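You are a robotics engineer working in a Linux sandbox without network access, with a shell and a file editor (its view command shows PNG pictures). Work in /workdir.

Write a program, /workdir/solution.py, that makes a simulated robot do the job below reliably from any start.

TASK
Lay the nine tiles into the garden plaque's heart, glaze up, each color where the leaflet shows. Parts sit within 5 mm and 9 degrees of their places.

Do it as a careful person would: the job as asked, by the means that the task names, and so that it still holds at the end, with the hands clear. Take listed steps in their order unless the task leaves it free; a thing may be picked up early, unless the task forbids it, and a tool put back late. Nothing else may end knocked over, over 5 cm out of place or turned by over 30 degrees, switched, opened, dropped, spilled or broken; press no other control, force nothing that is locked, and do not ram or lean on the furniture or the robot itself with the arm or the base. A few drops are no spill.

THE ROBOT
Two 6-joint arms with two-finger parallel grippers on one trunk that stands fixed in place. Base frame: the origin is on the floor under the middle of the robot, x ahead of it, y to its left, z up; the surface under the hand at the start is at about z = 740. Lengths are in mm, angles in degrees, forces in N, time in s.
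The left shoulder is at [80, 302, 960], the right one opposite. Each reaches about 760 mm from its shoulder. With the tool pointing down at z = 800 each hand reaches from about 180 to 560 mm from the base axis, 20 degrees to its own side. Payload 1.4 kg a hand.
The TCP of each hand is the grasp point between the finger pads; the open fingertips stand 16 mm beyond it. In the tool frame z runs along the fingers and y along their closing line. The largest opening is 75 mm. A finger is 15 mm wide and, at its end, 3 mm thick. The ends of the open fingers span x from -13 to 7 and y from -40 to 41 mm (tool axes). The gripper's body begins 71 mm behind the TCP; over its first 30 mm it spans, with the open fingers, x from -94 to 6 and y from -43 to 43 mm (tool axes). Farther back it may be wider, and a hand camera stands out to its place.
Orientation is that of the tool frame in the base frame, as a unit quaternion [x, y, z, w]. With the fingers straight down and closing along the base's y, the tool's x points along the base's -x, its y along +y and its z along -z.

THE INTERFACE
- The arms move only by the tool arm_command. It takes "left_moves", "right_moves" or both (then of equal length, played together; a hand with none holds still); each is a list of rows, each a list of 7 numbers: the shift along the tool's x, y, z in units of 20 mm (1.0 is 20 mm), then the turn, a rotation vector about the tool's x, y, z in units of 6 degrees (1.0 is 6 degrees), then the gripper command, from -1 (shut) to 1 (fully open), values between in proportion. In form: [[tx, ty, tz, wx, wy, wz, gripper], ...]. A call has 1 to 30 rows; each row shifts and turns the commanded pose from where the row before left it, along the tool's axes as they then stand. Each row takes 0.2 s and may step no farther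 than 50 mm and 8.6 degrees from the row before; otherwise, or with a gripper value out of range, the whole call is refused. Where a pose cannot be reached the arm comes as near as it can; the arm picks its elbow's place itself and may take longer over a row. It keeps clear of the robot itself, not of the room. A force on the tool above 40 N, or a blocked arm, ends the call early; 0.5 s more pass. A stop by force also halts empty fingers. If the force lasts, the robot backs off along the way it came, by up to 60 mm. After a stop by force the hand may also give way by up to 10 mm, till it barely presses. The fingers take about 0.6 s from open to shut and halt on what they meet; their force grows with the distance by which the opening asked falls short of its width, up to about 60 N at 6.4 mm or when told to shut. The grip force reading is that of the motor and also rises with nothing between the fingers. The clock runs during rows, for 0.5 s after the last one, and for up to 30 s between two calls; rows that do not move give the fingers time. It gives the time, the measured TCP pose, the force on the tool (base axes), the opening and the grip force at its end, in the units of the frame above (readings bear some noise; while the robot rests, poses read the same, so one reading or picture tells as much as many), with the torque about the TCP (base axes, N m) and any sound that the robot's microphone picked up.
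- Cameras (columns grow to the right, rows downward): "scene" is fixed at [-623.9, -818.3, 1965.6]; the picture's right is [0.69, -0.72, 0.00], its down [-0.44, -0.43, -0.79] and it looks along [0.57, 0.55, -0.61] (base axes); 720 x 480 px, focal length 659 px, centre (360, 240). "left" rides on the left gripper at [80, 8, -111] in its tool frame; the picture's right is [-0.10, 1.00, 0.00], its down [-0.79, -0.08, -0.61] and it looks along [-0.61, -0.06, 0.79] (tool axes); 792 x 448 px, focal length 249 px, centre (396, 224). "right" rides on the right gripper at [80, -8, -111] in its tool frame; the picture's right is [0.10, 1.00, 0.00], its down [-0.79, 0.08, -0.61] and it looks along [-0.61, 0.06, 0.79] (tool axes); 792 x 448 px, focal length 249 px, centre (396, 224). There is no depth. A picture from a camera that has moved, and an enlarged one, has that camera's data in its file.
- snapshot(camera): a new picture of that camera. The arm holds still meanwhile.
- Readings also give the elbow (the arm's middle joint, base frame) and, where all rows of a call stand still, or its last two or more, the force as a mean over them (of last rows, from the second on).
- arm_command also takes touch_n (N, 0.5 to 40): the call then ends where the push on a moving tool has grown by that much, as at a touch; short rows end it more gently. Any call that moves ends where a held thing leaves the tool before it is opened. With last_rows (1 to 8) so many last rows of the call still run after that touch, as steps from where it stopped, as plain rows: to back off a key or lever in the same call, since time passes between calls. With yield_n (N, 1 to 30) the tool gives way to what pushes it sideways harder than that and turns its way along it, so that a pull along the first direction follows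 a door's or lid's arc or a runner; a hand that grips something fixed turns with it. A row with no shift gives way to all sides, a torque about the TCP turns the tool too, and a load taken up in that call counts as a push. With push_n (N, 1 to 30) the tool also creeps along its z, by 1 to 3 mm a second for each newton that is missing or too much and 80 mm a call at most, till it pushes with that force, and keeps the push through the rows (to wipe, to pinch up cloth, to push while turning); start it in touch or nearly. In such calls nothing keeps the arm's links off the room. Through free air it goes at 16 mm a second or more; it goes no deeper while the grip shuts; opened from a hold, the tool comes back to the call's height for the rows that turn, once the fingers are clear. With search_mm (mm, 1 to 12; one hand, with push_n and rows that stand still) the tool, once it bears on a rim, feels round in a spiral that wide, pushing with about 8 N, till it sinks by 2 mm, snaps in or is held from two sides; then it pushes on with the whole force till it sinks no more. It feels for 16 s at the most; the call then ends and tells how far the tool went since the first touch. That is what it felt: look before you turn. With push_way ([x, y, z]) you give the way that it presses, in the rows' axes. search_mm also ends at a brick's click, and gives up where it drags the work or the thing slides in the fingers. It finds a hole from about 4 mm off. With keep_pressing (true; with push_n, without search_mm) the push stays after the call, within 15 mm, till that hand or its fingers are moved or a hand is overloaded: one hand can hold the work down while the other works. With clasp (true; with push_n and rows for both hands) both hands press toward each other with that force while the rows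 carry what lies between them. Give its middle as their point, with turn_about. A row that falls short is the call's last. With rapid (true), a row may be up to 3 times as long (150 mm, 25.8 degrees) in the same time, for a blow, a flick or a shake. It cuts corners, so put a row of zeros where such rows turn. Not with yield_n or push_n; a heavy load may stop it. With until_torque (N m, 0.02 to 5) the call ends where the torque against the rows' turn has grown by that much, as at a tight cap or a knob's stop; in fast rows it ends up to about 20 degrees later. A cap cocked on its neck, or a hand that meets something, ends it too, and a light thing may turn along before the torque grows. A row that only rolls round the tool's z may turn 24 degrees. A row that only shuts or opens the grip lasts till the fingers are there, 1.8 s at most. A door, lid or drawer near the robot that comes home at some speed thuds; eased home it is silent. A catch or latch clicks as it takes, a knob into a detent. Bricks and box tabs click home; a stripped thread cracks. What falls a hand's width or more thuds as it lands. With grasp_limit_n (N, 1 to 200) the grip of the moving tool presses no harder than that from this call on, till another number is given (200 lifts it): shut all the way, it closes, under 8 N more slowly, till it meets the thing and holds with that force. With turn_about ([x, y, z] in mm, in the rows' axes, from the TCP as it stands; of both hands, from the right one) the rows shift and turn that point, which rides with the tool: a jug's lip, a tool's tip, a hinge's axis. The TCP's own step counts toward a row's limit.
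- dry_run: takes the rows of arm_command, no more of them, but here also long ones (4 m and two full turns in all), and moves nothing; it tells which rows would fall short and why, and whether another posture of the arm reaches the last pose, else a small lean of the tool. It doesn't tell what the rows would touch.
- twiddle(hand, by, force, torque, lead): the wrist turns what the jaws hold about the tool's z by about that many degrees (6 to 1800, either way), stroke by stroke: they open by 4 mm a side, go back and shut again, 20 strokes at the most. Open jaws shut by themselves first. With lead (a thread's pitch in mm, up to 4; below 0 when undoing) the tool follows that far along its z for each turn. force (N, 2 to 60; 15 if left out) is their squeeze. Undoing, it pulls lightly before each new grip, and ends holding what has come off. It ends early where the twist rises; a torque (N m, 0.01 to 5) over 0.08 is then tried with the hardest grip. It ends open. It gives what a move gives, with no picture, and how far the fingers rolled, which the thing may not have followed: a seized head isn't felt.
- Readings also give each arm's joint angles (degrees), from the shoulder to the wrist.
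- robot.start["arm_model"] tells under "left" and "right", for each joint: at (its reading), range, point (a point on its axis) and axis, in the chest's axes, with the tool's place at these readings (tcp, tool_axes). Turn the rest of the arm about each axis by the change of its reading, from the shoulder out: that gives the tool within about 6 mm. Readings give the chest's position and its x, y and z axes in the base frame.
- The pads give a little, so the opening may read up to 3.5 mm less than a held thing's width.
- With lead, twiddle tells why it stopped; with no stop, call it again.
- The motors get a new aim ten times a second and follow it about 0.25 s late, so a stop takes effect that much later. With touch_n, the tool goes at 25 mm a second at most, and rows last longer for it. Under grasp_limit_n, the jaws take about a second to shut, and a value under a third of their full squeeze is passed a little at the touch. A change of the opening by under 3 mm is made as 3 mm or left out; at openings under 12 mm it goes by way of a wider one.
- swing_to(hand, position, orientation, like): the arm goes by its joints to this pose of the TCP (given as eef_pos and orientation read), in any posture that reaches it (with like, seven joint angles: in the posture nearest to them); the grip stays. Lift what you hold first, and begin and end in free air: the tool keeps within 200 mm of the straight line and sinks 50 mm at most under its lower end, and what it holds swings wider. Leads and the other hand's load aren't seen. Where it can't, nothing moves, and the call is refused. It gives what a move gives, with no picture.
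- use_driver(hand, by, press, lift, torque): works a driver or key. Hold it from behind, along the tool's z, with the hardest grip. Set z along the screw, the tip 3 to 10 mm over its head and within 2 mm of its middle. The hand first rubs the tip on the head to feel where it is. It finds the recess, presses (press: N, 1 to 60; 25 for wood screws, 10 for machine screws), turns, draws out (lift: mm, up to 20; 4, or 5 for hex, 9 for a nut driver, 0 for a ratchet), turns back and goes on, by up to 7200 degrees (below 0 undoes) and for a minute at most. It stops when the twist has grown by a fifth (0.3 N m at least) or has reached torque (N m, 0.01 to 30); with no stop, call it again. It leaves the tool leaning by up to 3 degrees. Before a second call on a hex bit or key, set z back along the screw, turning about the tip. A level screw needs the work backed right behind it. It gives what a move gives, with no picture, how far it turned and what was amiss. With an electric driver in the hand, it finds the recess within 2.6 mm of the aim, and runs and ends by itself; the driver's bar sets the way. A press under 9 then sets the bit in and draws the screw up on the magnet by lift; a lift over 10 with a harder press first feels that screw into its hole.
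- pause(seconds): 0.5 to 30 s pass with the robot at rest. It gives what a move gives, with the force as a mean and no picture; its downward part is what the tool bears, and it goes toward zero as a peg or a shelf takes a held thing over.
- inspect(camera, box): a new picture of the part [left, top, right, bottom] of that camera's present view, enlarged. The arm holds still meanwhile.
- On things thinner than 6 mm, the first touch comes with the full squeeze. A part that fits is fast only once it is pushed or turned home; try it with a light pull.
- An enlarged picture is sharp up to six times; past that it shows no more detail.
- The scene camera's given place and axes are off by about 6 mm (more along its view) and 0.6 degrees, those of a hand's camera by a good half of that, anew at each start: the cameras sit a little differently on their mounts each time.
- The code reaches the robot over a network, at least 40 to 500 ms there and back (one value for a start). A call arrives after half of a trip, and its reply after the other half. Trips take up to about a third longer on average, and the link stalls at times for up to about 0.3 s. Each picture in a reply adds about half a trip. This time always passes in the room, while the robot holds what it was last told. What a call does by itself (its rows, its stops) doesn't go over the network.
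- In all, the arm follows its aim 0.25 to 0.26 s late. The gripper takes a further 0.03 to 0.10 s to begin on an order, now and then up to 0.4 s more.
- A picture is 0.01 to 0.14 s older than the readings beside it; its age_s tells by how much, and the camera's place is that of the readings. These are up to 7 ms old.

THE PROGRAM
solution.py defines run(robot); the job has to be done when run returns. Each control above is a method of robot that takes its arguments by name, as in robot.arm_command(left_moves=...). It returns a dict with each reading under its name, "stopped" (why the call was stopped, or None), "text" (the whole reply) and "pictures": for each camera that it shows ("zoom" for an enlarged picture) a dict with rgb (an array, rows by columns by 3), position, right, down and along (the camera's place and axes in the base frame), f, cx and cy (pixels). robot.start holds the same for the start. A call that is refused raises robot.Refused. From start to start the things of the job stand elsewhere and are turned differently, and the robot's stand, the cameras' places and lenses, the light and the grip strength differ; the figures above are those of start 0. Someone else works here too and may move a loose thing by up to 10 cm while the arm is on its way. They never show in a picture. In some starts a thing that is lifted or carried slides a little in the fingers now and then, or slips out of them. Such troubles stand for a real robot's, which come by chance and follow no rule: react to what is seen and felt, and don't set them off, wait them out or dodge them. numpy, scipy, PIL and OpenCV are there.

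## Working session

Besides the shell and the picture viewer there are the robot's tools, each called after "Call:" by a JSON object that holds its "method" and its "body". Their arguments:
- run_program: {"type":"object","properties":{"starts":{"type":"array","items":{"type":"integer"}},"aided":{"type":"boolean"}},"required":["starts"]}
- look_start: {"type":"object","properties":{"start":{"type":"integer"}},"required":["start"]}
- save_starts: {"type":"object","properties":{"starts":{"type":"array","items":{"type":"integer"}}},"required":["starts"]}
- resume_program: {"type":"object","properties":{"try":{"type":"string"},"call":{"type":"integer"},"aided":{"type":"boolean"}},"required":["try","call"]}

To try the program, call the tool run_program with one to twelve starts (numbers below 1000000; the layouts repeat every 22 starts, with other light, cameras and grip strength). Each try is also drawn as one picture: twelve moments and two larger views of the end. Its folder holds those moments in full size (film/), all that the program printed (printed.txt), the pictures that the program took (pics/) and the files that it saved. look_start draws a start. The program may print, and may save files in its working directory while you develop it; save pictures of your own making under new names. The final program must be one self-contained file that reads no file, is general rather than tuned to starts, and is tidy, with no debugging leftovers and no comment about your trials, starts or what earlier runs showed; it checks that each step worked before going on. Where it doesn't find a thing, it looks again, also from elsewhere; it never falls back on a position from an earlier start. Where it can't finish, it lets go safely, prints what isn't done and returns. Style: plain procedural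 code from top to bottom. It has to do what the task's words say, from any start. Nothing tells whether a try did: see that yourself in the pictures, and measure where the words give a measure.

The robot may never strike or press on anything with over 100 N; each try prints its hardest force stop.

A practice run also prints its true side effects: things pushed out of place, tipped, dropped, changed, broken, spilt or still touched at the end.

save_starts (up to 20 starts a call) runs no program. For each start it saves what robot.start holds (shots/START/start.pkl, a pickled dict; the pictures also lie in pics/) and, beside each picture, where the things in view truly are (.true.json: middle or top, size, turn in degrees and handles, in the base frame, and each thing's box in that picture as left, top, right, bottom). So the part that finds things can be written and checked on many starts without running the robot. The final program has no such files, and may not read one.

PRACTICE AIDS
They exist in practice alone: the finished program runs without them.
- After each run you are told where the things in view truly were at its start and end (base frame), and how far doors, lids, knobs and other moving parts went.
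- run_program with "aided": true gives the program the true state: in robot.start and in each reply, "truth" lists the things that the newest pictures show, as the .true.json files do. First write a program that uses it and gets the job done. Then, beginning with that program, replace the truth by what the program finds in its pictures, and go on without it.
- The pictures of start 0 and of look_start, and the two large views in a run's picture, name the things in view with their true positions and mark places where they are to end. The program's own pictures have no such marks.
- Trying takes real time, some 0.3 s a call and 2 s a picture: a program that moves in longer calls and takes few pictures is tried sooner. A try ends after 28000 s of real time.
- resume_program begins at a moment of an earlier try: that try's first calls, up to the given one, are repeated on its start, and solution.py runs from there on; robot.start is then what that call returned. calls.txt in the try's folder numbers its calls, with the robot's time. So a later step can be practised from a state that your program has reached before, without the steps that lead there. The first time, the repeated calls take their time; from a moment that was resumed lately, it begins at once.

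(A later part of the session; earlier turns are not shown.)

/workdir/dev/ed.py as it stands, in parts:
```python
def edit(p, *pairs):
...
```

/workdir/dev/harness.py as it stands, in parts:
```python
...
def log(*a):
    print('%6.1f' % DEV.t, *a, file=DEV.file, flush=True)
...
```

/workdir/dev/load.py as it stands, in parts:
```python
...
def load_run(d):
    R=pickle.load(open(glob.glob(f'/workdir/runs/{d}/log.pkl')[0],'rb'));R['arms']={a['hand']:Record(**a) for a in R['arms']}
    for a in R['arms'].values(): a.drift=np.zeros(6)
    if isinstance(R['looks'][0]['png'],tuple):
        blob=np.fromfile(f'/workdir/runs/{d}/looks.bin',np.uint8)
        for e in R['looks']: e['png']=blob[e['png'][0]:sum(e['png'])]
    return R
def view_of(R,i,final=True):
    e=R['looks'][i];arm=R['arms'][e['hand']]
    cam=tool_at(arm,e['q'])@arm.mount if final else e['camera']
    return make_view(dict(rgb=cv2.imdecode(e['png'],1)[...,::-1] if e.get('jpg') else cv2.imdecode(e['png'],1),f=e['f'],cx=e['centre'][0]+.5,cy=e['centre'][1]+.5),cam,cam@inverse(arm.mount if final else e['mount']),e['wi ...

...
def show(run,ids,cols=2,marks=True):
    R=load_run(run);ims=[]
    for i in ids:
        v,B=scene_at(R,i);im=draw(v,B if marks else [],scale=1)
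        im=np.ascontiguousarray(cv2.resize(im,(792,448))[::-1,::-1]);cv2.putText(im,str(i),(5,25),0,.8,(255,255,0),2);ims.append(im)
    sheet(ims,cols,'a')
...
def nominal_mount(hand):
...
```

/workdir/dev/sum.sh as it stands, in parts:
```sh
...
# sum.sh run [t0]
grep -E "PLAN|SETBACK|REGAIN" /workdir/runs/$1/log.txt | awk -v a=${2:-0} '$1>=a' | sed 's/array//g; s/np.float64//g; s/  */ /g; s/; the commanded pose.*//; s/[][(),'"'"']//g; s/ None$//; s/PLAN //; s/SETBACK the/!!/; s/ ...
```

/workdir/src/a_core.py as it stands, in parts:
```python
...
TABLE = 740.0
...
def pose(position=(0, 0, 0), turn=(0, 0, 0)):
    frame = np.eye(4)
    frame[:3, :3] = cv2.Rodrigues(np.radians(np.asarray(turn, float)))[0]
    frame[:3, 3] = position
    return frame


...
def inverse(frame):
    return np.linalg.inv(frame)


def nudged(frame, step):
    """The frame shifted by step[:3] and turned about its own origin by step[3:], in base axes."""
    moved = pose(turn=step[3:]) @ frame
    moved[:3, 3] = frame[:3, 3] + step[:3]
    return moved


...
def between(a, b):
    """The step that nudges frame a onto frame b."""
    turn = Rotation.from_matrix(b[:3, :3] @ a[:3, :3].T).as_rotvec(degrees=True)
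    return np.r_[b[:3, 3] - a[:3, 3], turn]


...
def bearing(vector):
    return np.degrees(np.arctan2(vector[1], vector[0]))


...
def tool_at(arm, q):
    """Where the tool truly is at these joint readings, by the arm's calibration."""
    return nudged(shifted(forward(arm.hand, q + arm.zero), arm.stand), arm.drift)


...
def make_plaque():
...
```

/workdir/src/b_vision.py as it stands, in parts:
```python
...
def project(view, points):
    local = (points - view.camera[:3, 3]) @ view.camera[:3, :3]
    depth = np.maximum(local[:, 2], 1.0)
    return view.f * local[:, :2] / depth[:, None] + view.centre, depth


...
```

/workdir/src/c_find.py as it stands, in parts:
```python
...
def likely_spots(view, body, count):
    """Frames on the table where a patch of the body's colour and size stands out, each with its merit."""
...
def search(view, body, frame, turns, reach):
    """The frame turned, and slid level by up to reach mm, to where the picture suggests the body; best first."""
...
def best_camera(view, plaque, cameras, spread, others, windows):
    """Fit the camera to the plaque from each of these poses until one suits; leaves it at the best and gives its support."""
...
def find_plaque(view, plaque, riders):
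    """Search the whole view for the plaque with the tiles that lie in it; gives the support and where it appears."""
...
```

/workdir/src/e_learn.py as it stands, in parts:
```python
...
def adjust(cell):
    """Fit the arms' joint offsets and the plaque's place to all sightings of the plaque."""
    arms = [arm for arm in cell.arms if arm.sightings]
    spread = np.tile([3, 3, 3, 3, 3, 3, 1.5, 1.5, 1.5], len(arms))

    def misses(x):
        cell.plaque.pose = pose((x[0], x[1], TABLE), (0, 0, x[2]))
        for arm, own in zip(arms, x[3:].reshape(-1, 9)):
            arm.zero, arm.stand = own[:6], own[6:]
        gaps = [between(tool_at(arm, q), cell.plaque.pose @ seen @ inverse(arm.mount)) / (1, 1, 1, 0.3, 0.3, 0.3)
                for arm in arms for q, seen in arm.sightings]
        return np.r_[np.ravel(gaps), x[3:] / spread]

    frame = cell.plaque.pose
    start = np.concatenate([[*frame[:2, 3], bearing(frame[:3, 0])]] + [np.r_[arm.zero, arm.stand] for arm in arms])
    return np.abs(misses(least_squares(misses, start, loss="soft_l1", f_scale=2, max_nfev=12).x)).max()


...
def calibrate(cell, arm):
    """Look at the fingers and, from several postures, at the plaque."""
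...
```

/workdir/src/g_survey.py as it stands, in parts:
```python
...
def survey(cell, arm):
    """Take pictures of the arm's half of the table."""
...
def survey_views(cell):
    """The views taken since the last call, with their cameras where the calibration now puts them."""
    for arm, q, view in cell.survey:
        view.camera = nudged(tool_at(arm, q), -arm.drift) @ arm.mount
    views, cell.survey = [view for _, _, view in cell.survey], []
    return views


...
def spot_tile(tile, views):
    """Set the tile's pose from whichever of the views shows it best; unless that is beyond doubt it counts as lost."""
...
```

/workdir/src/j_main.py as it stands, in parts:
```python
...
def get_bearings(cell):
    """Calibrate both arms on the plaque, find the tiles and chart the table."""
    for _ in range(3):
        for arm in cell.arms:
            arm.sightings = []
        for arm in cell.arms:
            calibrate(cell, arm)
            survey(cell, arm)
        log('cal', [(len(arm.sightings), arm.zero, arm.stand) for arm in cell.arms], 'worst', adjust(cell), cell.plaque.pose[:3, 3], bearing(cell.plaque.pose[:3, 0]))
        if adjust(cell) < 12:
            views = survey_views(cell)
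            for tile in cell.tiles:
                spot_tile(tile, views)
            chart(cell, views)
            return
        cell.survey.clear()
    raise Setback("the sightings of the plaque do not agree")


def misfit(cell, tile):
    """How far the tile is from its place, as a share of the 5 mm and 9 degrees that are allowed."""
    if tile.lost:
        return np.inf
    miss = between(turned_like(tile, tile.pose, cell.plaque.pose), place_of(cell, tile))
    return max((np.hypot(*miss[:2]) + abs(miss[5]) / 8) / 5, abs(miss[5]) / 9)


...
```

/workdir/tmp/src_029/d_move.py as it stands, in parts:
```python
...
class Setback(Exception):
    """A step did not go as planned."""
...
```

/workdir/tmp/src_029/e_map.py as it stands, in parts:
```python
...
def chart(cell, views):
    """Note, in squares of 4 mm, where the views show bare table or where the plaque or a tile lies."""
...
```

View /workdir/tmp/a.png

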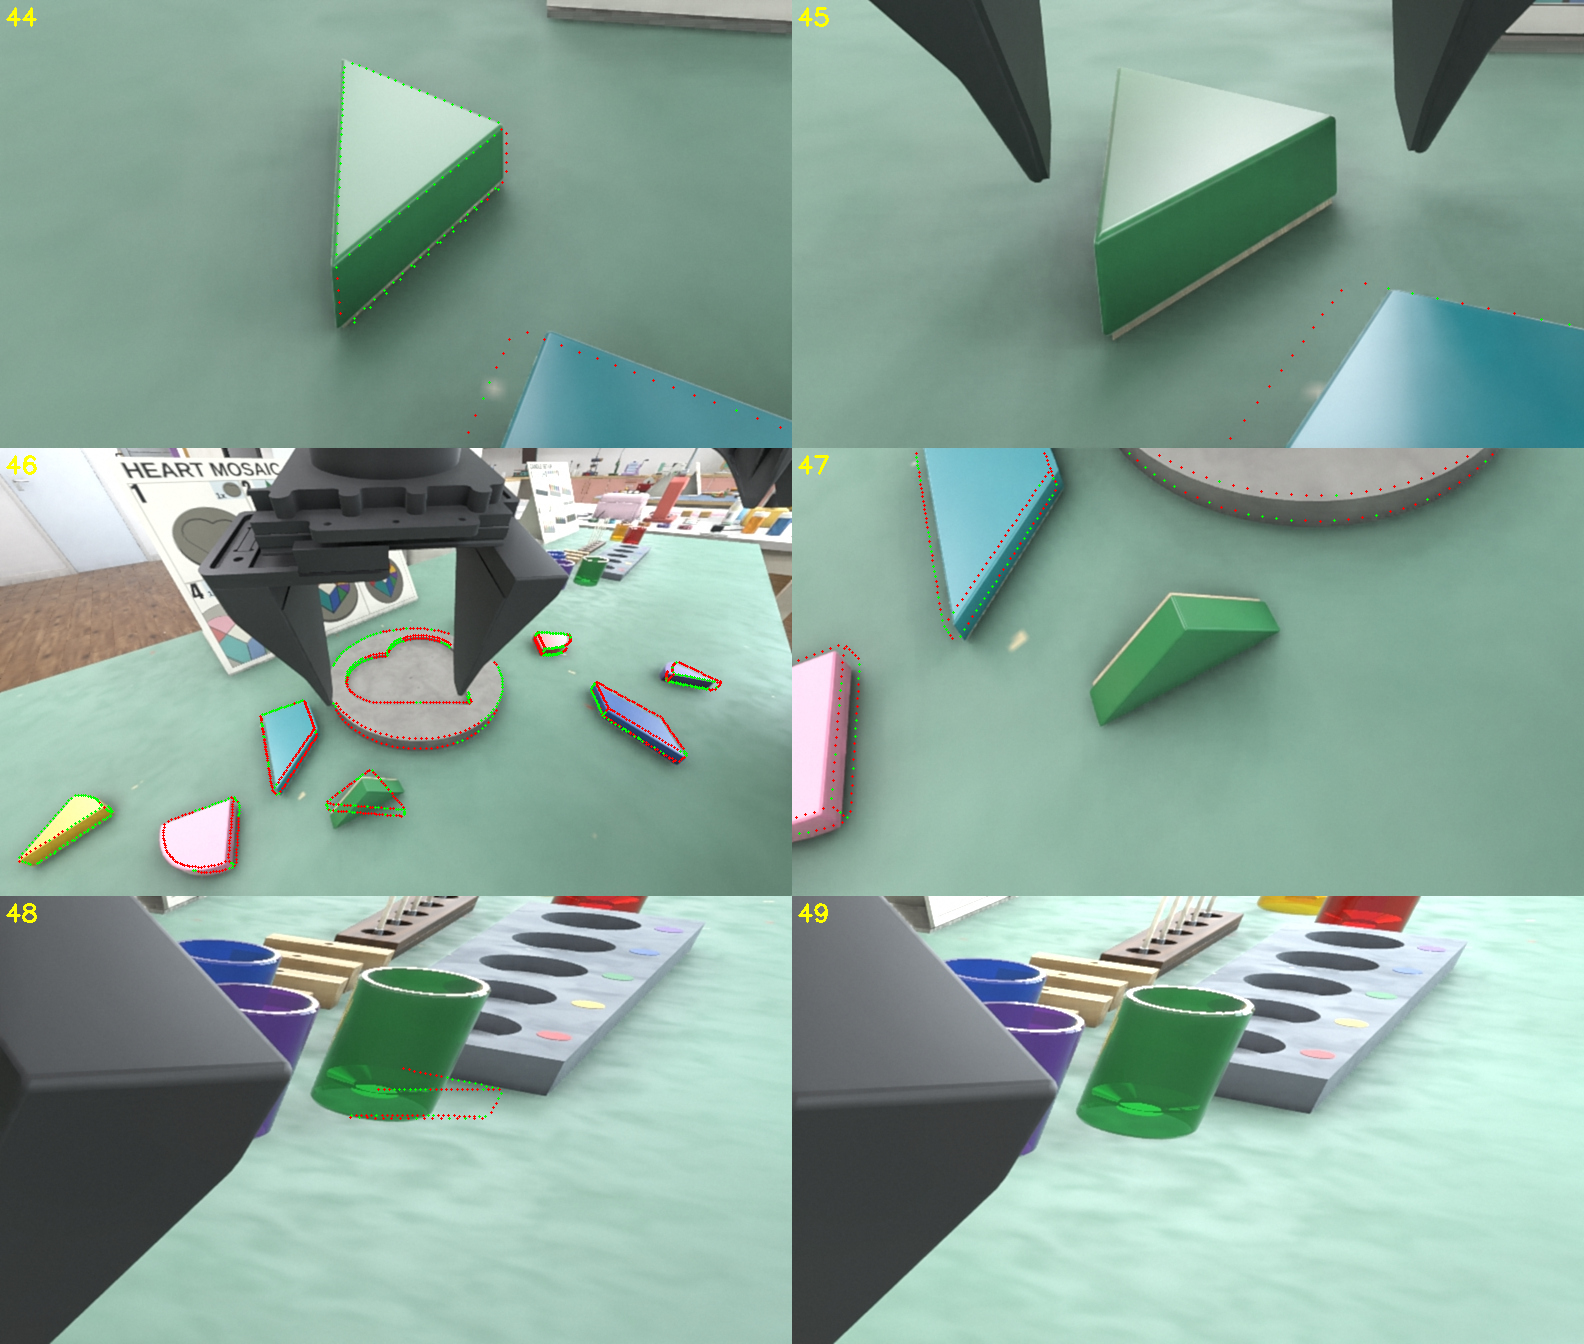

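```bash
cd /workdir && for d in runs/02[5-9]_* runs/035_*; do n=$(grep -c "SETBACK.*\(left the tool\|slipped out\)" $d/log.txt 2>/dev/null); p=$(grep -c " closed " $d/log.txt); echo -n "$(basename $d):$n/$p "; done; echo; grep -h "SETBACK" runs/029_*/log.txt runs/035_*/log.txt | sed 's/^ *[0-9.]* SETBACK //; s/row [0-9]*//; s/; the comm.*//' | grep -v nowhere | sort | uniq -c; cd dev; cat > /tmp/v.py <<'EOF'
exec(open('load.py').read())
show('035_start118',[12,13,14,15,16,17])
EOF
python3 /tmp/v.py
```

```text
025_start0:1/16 025_start10:0/12 025_start12:0/14 025_start19:0/16 025_start3:1/14 025_start5:0/17 026_start0:0/0 028_start0:0/0 028_start13:0/0 028_start17:0/0 028_start3:0/0 029_start0:1/16 029_start13:0/13 029_start17:0/13 029_start3:1/17 029_start5:0/10 029_start9:1/16 035_start111:0/13 035_start112:1/3 035_start114:0/15 035_start116:0/12 035_start117:0/15 035_start118:0/0 035_start120:0/12 035_start121:0/11 035_start122:0/13 035_start124:1/14 
      1 the fingers did not close on the green tile
      1 the fingers did not close on the white tile
      1 the fingers did not come to rest at the green tile
      1 the green tile is not where it was seen
      3 the left arm stopped short: stopped in  (left hand): the held thing left the tool
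      1 the orange tile is not where it was seen
      1 the red tile is not where it was seen
      2 the right arm stopped short: stopped in  (right hand): the held thing left the tool
      2 the teal tile is not where it was seen
      1 the white tile did not come to rest over its place
      1 the yellow tile does not come level over its place
```

View /workdir/tmp/a.png

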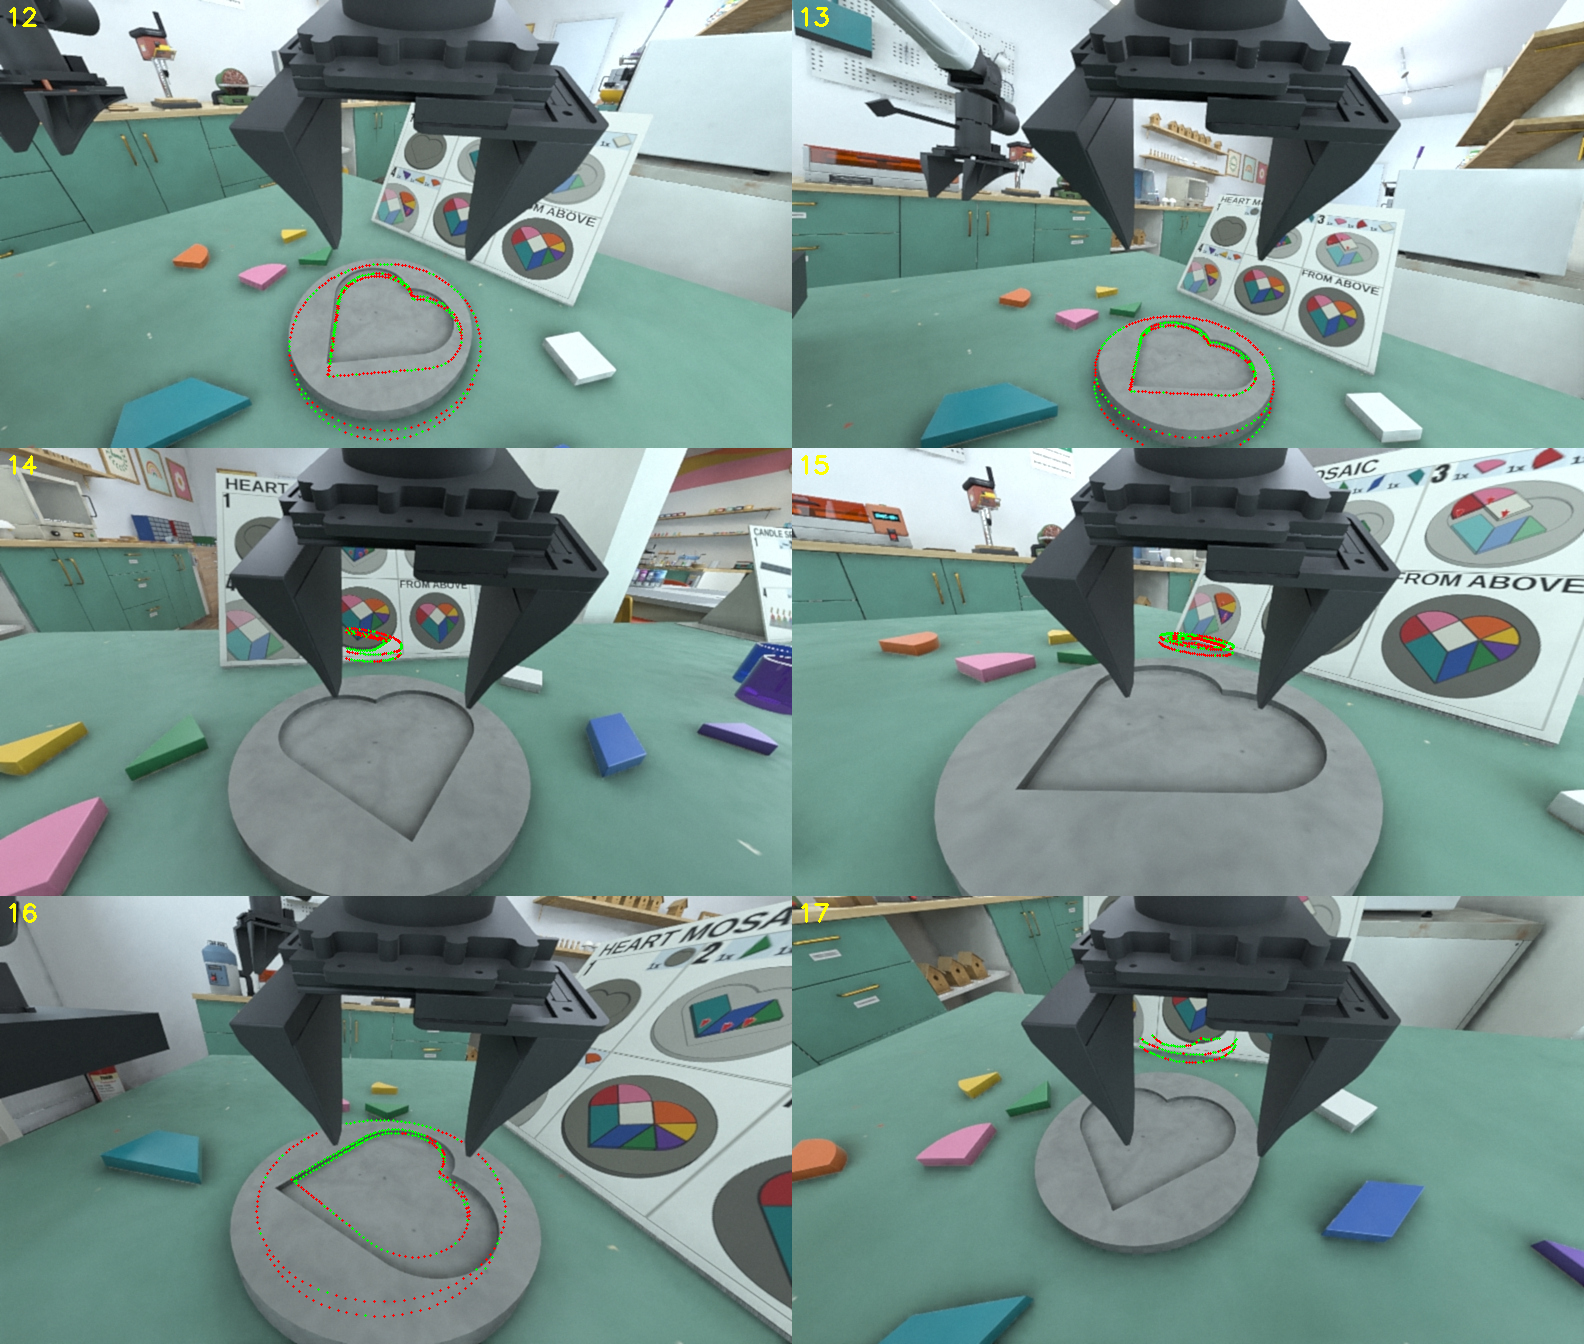

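```bash
cd /workdir/dev; cat > /tmp/v.py <<'EOF'
exec(open('load.py').read())
R=load_run('035_start118')
print({h:(a.zero,a.stand,len(a.sightings)) for h,a in R['arms'].items()})
for i in [1,2,3,4,5,6,12,13,14,15,16,17]:
    e=R['looks'][i];v=view_of(R,i,False);P=make_plaque();P.pose=e['poses']['plaque']
    px=project(v,np.array([[515,50,752.]]))[0][0].astype(int)
    c=v.image[px[1]-4:px[1]+5,px[0]-4:px[0]+5].reshape(-1,3).mean(0)
    print(i,'known',P.pose[:2,3],'hsv',cv2.cvtColor(np.float32(c/255)[None,None],cv2.COLOR_RGB2HSV)[0,0],[(round(m,2),s[:2,3]) for m,s in likely_spots(v,P,2)],end=' ')
    s,f=find_plaque(v,P,[]);print('->',round(s,2),f[:2,3],round(bearing(f[:3,0])))
EOF
python3 /tmp/v.py
```

```text
{'left': (array([2.58, 0.04, 0.42, 0.97, 0.66, 5.19]), array([-3.49, -0.45,  0.48]), 6), 'right': (array([  2.32, -10.73,   7.69,  -1.53,   2.43,   5.55]), array([-5.52, -1.18, -1.55]), 2)}
1 known [0. 0.] hsv [128.96   0.01   0.63] [(0.56, array([518.,  36.])), (0.18, array([ 382., -720.]))] -> 0.94 [521.06  38.01] -50
2 known [509.21  40.27] hsv [143.46   0.02   0.6 ] [(0.51, array([494.,  44.])), (0.36, array([ 866., -656.]))] -> 0.97 [508.83  43.81] -49
3 known [510.44  45.05] hsv [137.01   0.02   0.59] [(0.53, array([506.,  52.])), (0.3, array([866., 716.]))] -> 0.97 [508.81  45.99] -46
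4 known [510.64  45.05] hsv [124.29   0.02   0.54] [(0.49, array([518.,  32.])), (0.27, array([866., 132.]))] -> 0.88 [512.53  46.28] -45
5 known [510.82  46.3 ] hsv [121.6    0.02   0.59] [(0.53, array([506.,  32.])), (0.25, array([774., -40.]))] -> 0.97 [511.38  46.15] -45
6 known [510.72  47.  ] hsv [114.94   0.01   0.6 ] [(0.56, array([506.,  48.])), (0.25, array([766.,   4.]))] -> 0.95 [509.45  47.21] -45
12 known [510.62  46.92] hsv [183.04   0.07   0.64] [(0.55, array([486.,  20.])), (0.2, array([866., 268.]))] -> 0.93 [500.17  29.89] -43
13 known [502.42  31.91] hsv [181.14   0.07   0.58] [(0.51, array([ 866., -300.])), (0.49, array([442.,   0.]))] -> 0.97 [484.24  26.38] -46
14 known [495.42  27.69] hsv [184.87   0.07   0.53] [(0.51, array([546.,  36.])), (0.19, array([734.,  -4.]))] -> 0.43 [ 900.53 -140.84] -145
15 known [495.42  27.69] hsv [183.73   0.07   0.63] [(0.47, array([506.,  96.])), (0.29, array([866., -76.]))] -> 0.43 [773.39 289.63] 61
16 known [495.42  27.69] hsv [184.65   0.07   0.57] [(0.52, array([490.,  92.])), (0.42, array([866.,  36.]))] -> 0.48 [496.35  79.91] -53
17 known [495.42  27.69] hsv [184.92   0.08   0.57] [(0.51, array([530.,  40.])), (0.35, array([866.,  60.]))] -> 0.52 [898.42 100.26] -72
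```

```bash
cd /workdir/dev; cat > /tmp/v.py <<'EOF'
exec(open('load.py').read())
R=load_run('035_start118')
arm=R['arms']['right'];left=R['arms']['left']
print('mount vs nominal',between(nominal_mount('right'),arm.mount),between(nominal_mount('left'),left.mount))
P=make_plaque();P.pose=R['looks'][12]['poses']['plaque']
arm.zero[:]=0;arm.stand[:]=0;arm.sightings=[]
for i in [12,13,14,15,16,17]:
    e=R['looks'][i];v=view_of(R,i,True);raw=v.camera
    def cams():
        for rise in 0,15,-15,30,-30:
            for tilt in (0,0),(4,0),(-4,0),(0,4),(0,-4):
                v.camera=t=nudged(raw,np.r_[0,0,rise,tilt,0])
                spot=search(v,P,P.pose,range(-12,13,6),110)[0]
                for f in search(v,P,spot,range(-12,13,3),30)[:2]: yield P.pose@inverse(f)@t
    s=best_camera(v,P,cams(),[20,20,15,4,4,4],[P],(20,16,12,8,5,3,2))
    print(i,round(s,2),'raw->true',between(raw,v.camera),'used->true',between(e['camera'],v.camera),'q',e['q'].round())
    arm.sightings.append((e['q'],inverse(P.pose)@v.camera))
cell=Record(arms=[left,arm],plaque=P)
for k in range(3): print(adjust(cell),arm.zero,arm.stand,left.zero,left.stand,P.pose[:2,3])
EOF
python3 /tmp/v.py; grep -h " cal " ../runs/035*/log.txt ../runs/029*/log.txt | sed 's/array//g; s/  */ /g' | cut -c1-200
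```

```text
mount vs nominal [ 0.79  3.61  0.59  0.11 -0.18  0.03] [ 6.46  0.49 -1.63 -0.05 -0.06 -0.05]
12 0.93 raw->true [-17.3    6.66  -5.28   3.38  -4.03  -2.49] used->true [-17.3    6.66  -5.28   3.38  -4.03  -2.49] q [34. 33. 66. 62. 90. -1.]
13 0.97 raw->true [-16.34   9.2    1.54   4.3   -3.54  -2.07] used->true [ 0.89 12.26  3.97  1.55 -5.93  0.29] q [ 37.  -5. 124.  20.  91.  -4.]
14 0.96 raw->true [-14.25   8.22  -3.97   3.83  -3.99  -2.38] used->true [  8.35  -3.37 -52.45   0.05   1.75   0.84] q [ 43.  66.  33.  71. 112.  55.]
15 1.0 raw->true [-17.73   7.58  -3.39   3.36  -3.82  -2.18] used->true [ 14.02  -5.34 -50.23   0.34  -0.49   1.54] q [35. 58. 62. 34. 88. -5.]
16 0.95 raw->true [-20.49   2.96  -2.53   2.71  -3.79  -2.24] used->true [ 14.9   -5.2  -53.88   1.66  -0.98   1.28] q [ 30.  60.  48.  56.  72. -42.]
17 0.97 raw->true [-29.3   -1.82 -11.85   2.74  -4.42  -2.41] used->true [ -0.12 -13.98 -56.61   1.56   0.61   1.07] q [34. 68. 25. 86. 91. 23.]
15.88206376861757 [ 1.28 -1.43  1.92 -5.68  0.81  1.99] [-7.4  -4.45 -1.62] [-1.13  0.45 -0.11  0.93  0.43  4.52] [-0.7  -1.37  0.72] [517.06  53.8 ]
8.331093975265333 [ 2.46  0.91 -2.12 -3.88  0.2   1.83] [-0.14 -1.21 -1.65] [-3.31  0.01  0.51  0.83  0.24  3.94] [0.14 1.21 0.62] [524.42  74.43]
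8.331099907080954 [ 2.46  0.91 -2.12 -3.88  0.2   1.83] [-0.14 -1.21 -1.65] [-3.31  0.01  0.51  0.83  0.24  3.94] [0.14 1.21 0.62] [524.42  74.43]
 156.5 cal [(6, ([ 0.77, -0.1 , 0.66, -0.94, -0.92, -0.23]), ([-0.06, 0.3 , 0.7 ])), (6, ([-1.83, 0.16, 0.57, 2.37, -1.04, -3.22]), ([ 0.06, -0.3 , -1.43]))] worst 1.5405809720536006 [511.07 -9.88 740
 158.3 cal [(6, ([-2.6 , 0.78, -0.66, 3.98, 1.82, 4.12]), ([ 0.12, 0.93, -0.14])), (6, ([ 3.08, 0.23, -0.78, -3.92, 1.49, 1.55]), ([-0.12, -0.93, -0.56]))] worst 2.092072748488704 [525.81 -77.31 740. 
 146.8 cal [(6, ([0.44, 0.32, 0.15, 0.33, 0.25, 1.69]), ([-0.03, 0.52, 0.53])), (6, ([-0.82, -0. , 0.61, 1.07, -0.69, -1.61]), ([ 0.03, -0.52, -0.28]))] worst 1.741679693356791 [561.59 -54.29 740. ] -
 171.4 cal [(6, ([ 0.43, 0.03, 0.28, -1.73, 0.1 , -0.88]), ([ 0. , -0.34, 0.79])), (6, ([ 0.59, 0.09, 0.65, -1.25, 3.16, -0.28]), ([-0. , 0.34, 0.81]))] worst 3.6815404624762915 [520.21 95.64 740. ] -
 146.5 cal [(6, ([-0.83, 0.52, 0.27, 1.01, 1. , 0.1 ]), ([0.04, 0.12, 0.65])), (6, ([ 0.73, 0.06, 0.16, -1.53, -0.66, -1.33]), ([-0.04, -0.12, 0.59]))] worst 2.5981265297723595 [518.13 -91.89 740. ] -
 168.5 cal [(6, ([ 0.15, 1.57, -1.49, 5.19, 4.34, -1.84]), ([ 0.02, 0.64, -0.67])), (6, ([ 1.02, -0.09, 0.39, -0.2 , -0.5 , -2.67]), ([-0.02, -0.64, 0.51]))] worst 2.9101889537164993 [510.76 -91.64 74
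 172.0 cal [(6, ([-0.26, 0.06, 0.15, 0.61, -0.09, -1.85]), ([ 0.02, 0.9 , -0.05])), (6, ([ 0.46, 0.12, 0.13, -0.47, -0.17, -0.24]), ([-0.02, -0.9 , 0.71]))] worst 2.33375505865844 [513.86 102.97 740. 
 150.4 cal [(6, ([-3.45, 0.31, 0.1 , 0.67, -0.37, -0.06]), ([ 0.12, 0.17, -0.09])), (6, ([ 1.95, 0.86, -1.99, -4.81, -1.59, -3.57]), ([-0.12, -0.17, -1.8 ]))] worst 4.018789511197497 [530.43 25.35 740
 150.0 cal [(6, ([-2.22, 0.28, 0.19, 3.68, 0.2 , 0.25]), ([ 0.07, 0.48, -1.88])), (6, ([ 1.14, 0.07, 0.31, -1.36, -1.06, 0.81]), ([-0.07, -0.48, 0.46]))] worst 2.642226146008614 [512.66 13.73 740. ] -
 171.7 cal [(6, ([ 0.08, 0.06, -0.34, -3.08, -0.63, -2.35]), ([-0.01, 0.61, -0.01])), (6, ([-0.42, 0.66, -0.57, -2.04, 0.22, -0.22]), ([ 0.01, -0.61, 0.51]))] worst 2.1671267094306472 [529.89 97.46 74
 181.9 cal [(6, ([ 0.19, 0.66, -0.13, 1.73, 1.39, -1.52]), ([ 0.01, -0.11, -0.39])), (6, ([0.45, 0.06, 0.21, 1.01, 1.48, 2.13]), ([-0.01, 0.11, 0.01]))] worst 1.854396266384697 [510.44 -98.95 740. ] -
 192.2 cal [(6, ([ 0.12, 0.01, 0.39, 1.12, 0.9 , -0.57]), ([ 0. , 0.03, -0.38])), (6, ([ 0.33, 0.15, 0.1 , 1.16, 0.55, -2.08]), ([-0. , -0.03, -0.43]))] worst 1.4631007019954965 [509.51 -49.31 740. ] 
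 197.2 cal [(6, ([ 2.87, 0.58, -1.14, -2.88, 0.75, 1.92]), ([-0.11, 0.38, -0.12])), (6, ([-2.32, 0.49, -0.32, 3.34, 1.87, -1.97]), ([ 0.11, -0.38, -2.01]))] worst 2.1329183808554717 [566.71 -76.59 740
 192.9 cal [(6, ([-1.69, 0.43, -0.27, 2.73, 0.07, -2.42]), ([ 0.06, 0.11, -1.04])), (6, ([ 1.07, 0.15, 0.17, -2.35, -1.47, -1.97]), ([-0.06, -0.11, 0.68]))] worst 1.3432918114647237 [514.31 63.86 740.
 171.3 cal [(6, ([0.18, 0.49, 0.32, 1.47, 0.18, 3.66]), ([-0.03, 0.72, 0.77])), (6, ([-0.95, 0.05, 0.43, 2.18, -1.42, -1.74]), ([ 0.03, -0.72, -1.26]))] worst 1.6104809377850113 [ 507.35 -102.98 740. 
```

```bash
cd /workdir/dev; cat > /tmp/v.py <<'EOF'
exec(open('load.py').read())
R=load_run('035_start118')
arm=R['arms']['right'];left=R['arms']['left']
P=make_plaque();P.pose=R['looks'][12]['poses']['plaque']
def adjust(cell,verbose=False):
    arms = [arm for arm in cell.arms if arm.sightings]
    spread = np.tile([3, 3, 3, 3, 3, 3, 1.5, 1.5, 1.5], len(arms))
    def misses(x):
        cell.plaque.pose = pose((x[0], x[1], TABLE), (0, 0, x[2]))
        for arm, own in zip(arms, x[3:].reshape(-1, 9)):
            arm.zero, arm.stand = own[:6], own[6:]
        gaps = [between(tool_at(arm, q), cell.plaque.pose @ seen @ inverse(arm.mount)) / (1, 1, 1, 0.3, 0.3, 0.3)
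                for arm in arms for q, seen in arm.sightings]
        return np.r_[np.ravel(gaps), x[3:] / spread]
    frame = cell.plaque.pose
    start = np.concatenate([[*frame[:2, 3], bearing(frame[:3, 0])]] + [np.r_[arm.zero, arm.stand] for arm in arms])
    t=time.time()
    a=least_squares(misses, start); b=least_squares(misses,a.x,loss='soft_l1',f_scale=2,max_nfev=12)
    print('nfev',a.nfev,b.nfev,round(time.time()-t,1),a.x,'\n',b.x)
    if verbose: print(misses(b.x)[:-18].reshape(-1,6))
    return np.abs(misses(b.x)).max()
cell=Record(arms=[left,arm],plaque=P)
for a in cell.arms: a.zero=np.zeros(6);a.stand=np.zeros(3)
S=arm.sightings;arm.sightings=[];adjust(cell)
for i in [12,13,14,15,16,17]:
    v=view_of(R,i,True);given=v.camera
    s,f=find_plaque(v,P,[]);print(i,round(s,2),between(given,v.camera),f[:2,3])
    arm.sightings.append((R['looks'][i]['q'],inverse(P.pose)@v.camera));P.pose=f
    print(adjust(cell,i==17))
EOF
python3 /tmp/v.py
```

```text
nfev 6 4 0.3 [510.65  46.99 -45.23   0.     0.05   0.47   0.85   0.32   4.2    0.    -0.     0.66] 
 [510.62  46.92 -45.23   0.01   0.05   0.46   0.85   0.32   4.2   -0.     0.     0.65]
12 0.93 [-17.25   6.73  -5.15   3.36  -4.02  -2.48] [500.17  29.89]
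nfev 5 4 0.5 [523.51  71.02 -42.19  -3.02   0.06   0.46   0.85   0.33   4.22   0.12  -0.04   0.67   1.92   0.29  -0.86  -4.58  -0.1    1.46  -0.12   0.04  -0.22] 
 [523.37  70.74 -42.22  -2.98   0.06   0.45   0.85   0.33   4.22   0.11  -0.05   0.67   1.91   0.19  -0.69  -4.67  -0.09   1.49  -0.11   0.05  -0.18]
1.556612552449966
13 0.97 [ 0.56 -0.89 -0.45  0.33 -0.04  0.03] [522.75  70.12]
nfev 4 3 0.7 [523.11  70.69 -42.35  -2.94   0.04   0.48   0.84   0.3    4.14   0.12   0.32   0.66   1.95   0.1   -0.59  -4.78  -0.06   1.7   -0.12  -0.32  -0.28] 
 [523.13  70.71 -42.35  -2.94   0.04   0.47   0.84   0.3    4.14   0.11   0.31   0.65   1.95   0.1   -0.57  -4.8   -0.06   1.7   -0.11  -0.31  -0.23]
1.6003863939783374
14 0.96 [-2.32 -1.45 -1.84 -0.47  0.04  0.07] [525.54  73.31]
nfev 4 3 0.6 [524.05  72.89 -42.17  -3.18   0.03   0.49   0.84   0.29   4.08   0.13   0.58   0.65   2.11   0.66  -1.33  -4.45   0.01   1.58  -0.13  -0.58  -0.31] 
 [524.07  72.91 -42.16  -3.19   0.04   0.48   0.84   0.29   4.08   0.11   0.54   0.64   2.1    0.65  -1.31  -4.46   0.01   1.57  -0.11  -0.54  -0.26]
1.4879225154122953
15 1.0 [-1.53  2.29  1.1  -0.09 -0.05  0.17] [525.83  70.49]
nfev 4 3 0.7 [523.58  72.37 -42.35  -3.09   0.02   0.5    0.84   0.26   4.01   0.13   0.9    0.64   2.28   0.55  -1.23  -4.41   0.18   1.84  -0.13  -0.9   -0.32] 
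 [523.59  72.35 -42.34  -3.09   0.02   0.5    0.84   0.27   4.02   0.12   0.85   0.63   2.28   0.54  -1.19  -4.44   0.17   1.82  -0.12  -0.85  -0.23]
1.5298086885404558
16 0.95 [-2.11  0.93  0.17  0.13 -0.04  0.06] [525.75  71.02]
nfev 4 4 0.8 [523.61  72.51 -42.36  -3.1    0.02   0.51   0.84   0.26   3.99   0.13   0.99   0.63   2.35   0.54  -1.24  -4.39   0.2    1.9   -0.13  -0.99  -0.36] 
 [523.57  72.4  -42.36  -3.09   0.02   0.5    0.84   0.26   4.     0.12   0.93   0.63   2.34   0.51  -1.16  -4.44   0.19   1.89  -0.12  -0.93  -0.26]
1.8540648119506216
17 0.97 [-10.25  -7.68  -3.04  -0.08  -0.16  -0.01] [533.16  80.39]
nfev 4 6 1.4 [525.35  76.5  -41.99  -3.55   0.01   0.52   0.83   0.23   3.91   0.15   1.34   0.62   2.56   1.3   -3.3   -3.04   0.18   1.73  -0.15  -1.34  -3.77] 
 [524.47  74.47 -42.18  -3.32   0.01   0.51   0.83   0.25   3.95   0.14   1.16   0.62   2.46   0.91  -2.11  -3.9    0.21   1.82  -0.14  -1.16  -1.67]
[[ 0.35  1.06  0.15  0.57 -0.13  0.58]
 [-0.33  0.07  0.66 -0.47  0.13 -1.2 ]
 [ 0.8   0.69 -0.65 -0.95 -0.58  0.23]
 [-0.85 -0.83 -0.1   0.3   0.53 -0.65]
 [-0.28 -0.61  0.39  1.07  0.51 -0.33]
 [ 0.36  0.17 -0.17 -0.21 -0.59  0.3 ]
 [ 1.67  0.47  0.22  0.61 -0.07 -0.32]
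 [ 0.73 -0.75 -1.47  1.13 -0.37 -0.12]
 [ 1.42 -0.81 -0.13 -0.74  0.4  -0.28]
 [-0.34  1.44  1.19 -0.12 -0.17  0.38]
 [-1.01  1.62  0.94  0.51 -0.07  0.16]
 [-8.39 -6.54 -2.04 -0.18 -0.5  -0.03]]
8.39030032806238
```

```bash
cd /workdir; for f in $(grep -l "left the tool\|slipped out" runs/*/log.txt); do awk -v f=$(basename $(dirname $f)) '/PLAN/{p=$0} / closed /{c=$1;w=$3} / held /{h=$1} /SETBACK.*(left the tool|slipped out)/{split(p,a," "); match($0,/row [0-9]+/); r=substr($0,RSTART,RLENGTH); want=1; line=f" "a[3]" "a[5]" "a[6]" w"w" dt "($1-c)" "r; next} want&&/ locate /{print line" -> "$3" "$4; want=0}' $f; done | sed 's/np.float64//' | cut -c1-120
```

```text
021_start0 green (277.5), 50, w51.5 dt 8.2 row 21 -> green 0.57
021_start0 white (0.0), 21, w51.2 dt 31.3 row 4 -> white 0.96
021_start0 orange (322.5), 42, w52.1 dt 2.3  -> orange 0.97
021_start0 orange (322.5), 42, w50.4 dt 2.8 row 8 -> orange 1.0
021_start0 orange (322.5), 42, w52.1 dt 2.4 row 7 -> orange 0.99
021_start19 pink (127.5), 37, w50.5 dt 5.9 row 7 -> pink 1.0
021_start3 pink (112.5), 42, w50.5 dt 2.6 row 8 -> pink 1.0
021_start3 pink (112.5), 42, w50.5 dt 5.2 row 6 -> pink 0.98
021_start3 pink (112.5), 42, w50.5 dt 3.4 row 7 -> pink 1.0
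021_start3 pink (112.5), 42, w50.2 dt 3.9 row 9 -> pink 1.0
021_start3 pink (112.5), 42, w50.2 dt 2.2 row 6 -> pink 0.82
021_start3 pink (112.5), 42, w50.2 dt 3.5 row 8 -> pink 1.0
021_start3 pink (112.5), 42, w50.5 dt 2.7 row 7 -> pink 0.61
024_start0    w50.1 dt 2.3 row 7 -> red 1.0
024_start0    w50.7 dt 3.1 row 8 -> red 1.0
025_start0 red (45.0), 15, w50.4 dt 2.6 row 7 -> red 1.0
025_start3 teal (270.0), 21, w51.5 dt 2.7 row 7 -> teal 0.96
029_start0 orange (330.0), 37, w50.4 dt 2.4 row 6 -> orange 0.98
029_start3 white (0.0), 50, w51.1 dt 2.3 row 7 -> white 0.86
029_start9 teal (90.0), 8, w51.5 dt 2.2 row 6 -> teal 0.47
033_start0 yellow (0.0), 32, w34.4 dt 2.7 row 8 -> yellow 0.66
035_start112 green (45.0), 37, w34.5 dt 6.6 row 14 -> green 0.33
035_start124 teal (90.0), 15, w51.3 dt 3.8 row 11 -> teal 1.0
```

```bash
cd /workdir/dev && cp -r ../src ../tmp/src_035 && cat > /tmp/e1.py <<'EOF'
import sys; sys.path.insert(0,'/workdir/dev')
from ed import edit
edit('src/e_learn.py',
('''    """Fit the arms' joint offsets and the plaque's place to all sightings of the plaque."""''',
 '''    """Fit the arms' joint offsets and the plaque's place to all its sightings; gives the miss that few exceed."""'''),
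("""    return np.abs(misses(least_squares(misses, start, loss="soft_l1", f_scale=2, max_nfev=12).x)).max()
""", """    for loss in "linear", "cauchy":
        start = least_squares(misses, start, loss=loss, f_scale=3, max_nfev=15).x
    return np.quantile(np.abs(misses(start)), 0.95)
"""))
edit('src/j_main.py',
(("    for _ in range(3):\n        for arm in cell.arms:\n            arm.sightings = []", "def misfit("),
'''    for arm in cell.arms:
        arm.sightings, arm.zero, arm.stand = [], np.zeros(6), np.zeros(3)
    cell.survey.clear()
    for arm in cell.arms:
        calibrate(cell, arm)
        survey(cell, arm)
    log('cal', [(len(arm.sightings), arm.zero, arm.stand) for arm in cell.arms], 'worst', adjust(cell), cell.plaque.pose[:3, 3], bearing(cell.plaque.pose[:3, 0]))
    if adjust(cell) > 5:
        raise Setback("the sightings of the plaque do not agree")
    views = survey_views(cell)
    for tile in cell.tiles:
        spot_tile(tile, views)
    chart(cell, views)


'''))
EOF
cat ed.py; python3 /tmp/e1.py; sed -n 1,30p ../src/j_main.py
```

```text
def edit(p, *pairs):
    p='/workdir/'+p; s=open(p).read()
    for a,b in pairs:
        if isinstance(a,tuple):
            i=s.index(a[0]); j=s.index(a[1],i) if a[1] else len(s); s=s[:i]+b+s[j:]
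        else:
            assert a in s,(p,a); s=s.replace(a,b)
    open(p,'w').write(s)


# ---------------------------------------------------------------- the job

NUDGES = 3


def get_bearings(cell):
    """Calibrate both arms on the plaque, find the tiles and chart the table."""
    for arm in cell.arms:
        arm.sightings, arm.zero, arm.stand = [], np.zeros(6), np.zeros(3)
    cell.survey.clear()
    for arm in cell.arms:
        calibrate(cell, arm)
        survey(cell, arm)
    log('cal', [(len(arm.sightings), arm.zero, arm.stand) for arm in cell.arms], 'worst', adjust(cell), cell.plaque.pose[:3, 3], bearing(cell.plaque.pose[:3, 0]))
    if adjust(cell) > 5:
        raise Setback("the sightings of the plaque do not agree")
    views = survey_views(cell)
    for tile in cell.tiles:
        spot_tile(tile, views)
    chart(cell, views)


def misfit(cell, tile):
    """How far the tile is from its place, as a share of the 5 mm and 9 degrees that are allowed."""
    if tile.lost:
        return np.inf
    miss = between(turned_like(tile, tile.pose, cell.plaque.pose), place_of(cell, tile))
    return max((np.hypot(*miss[:2]) + abs(miss[5]) / 8) / 5, abs(miss[5]) / 9)
```

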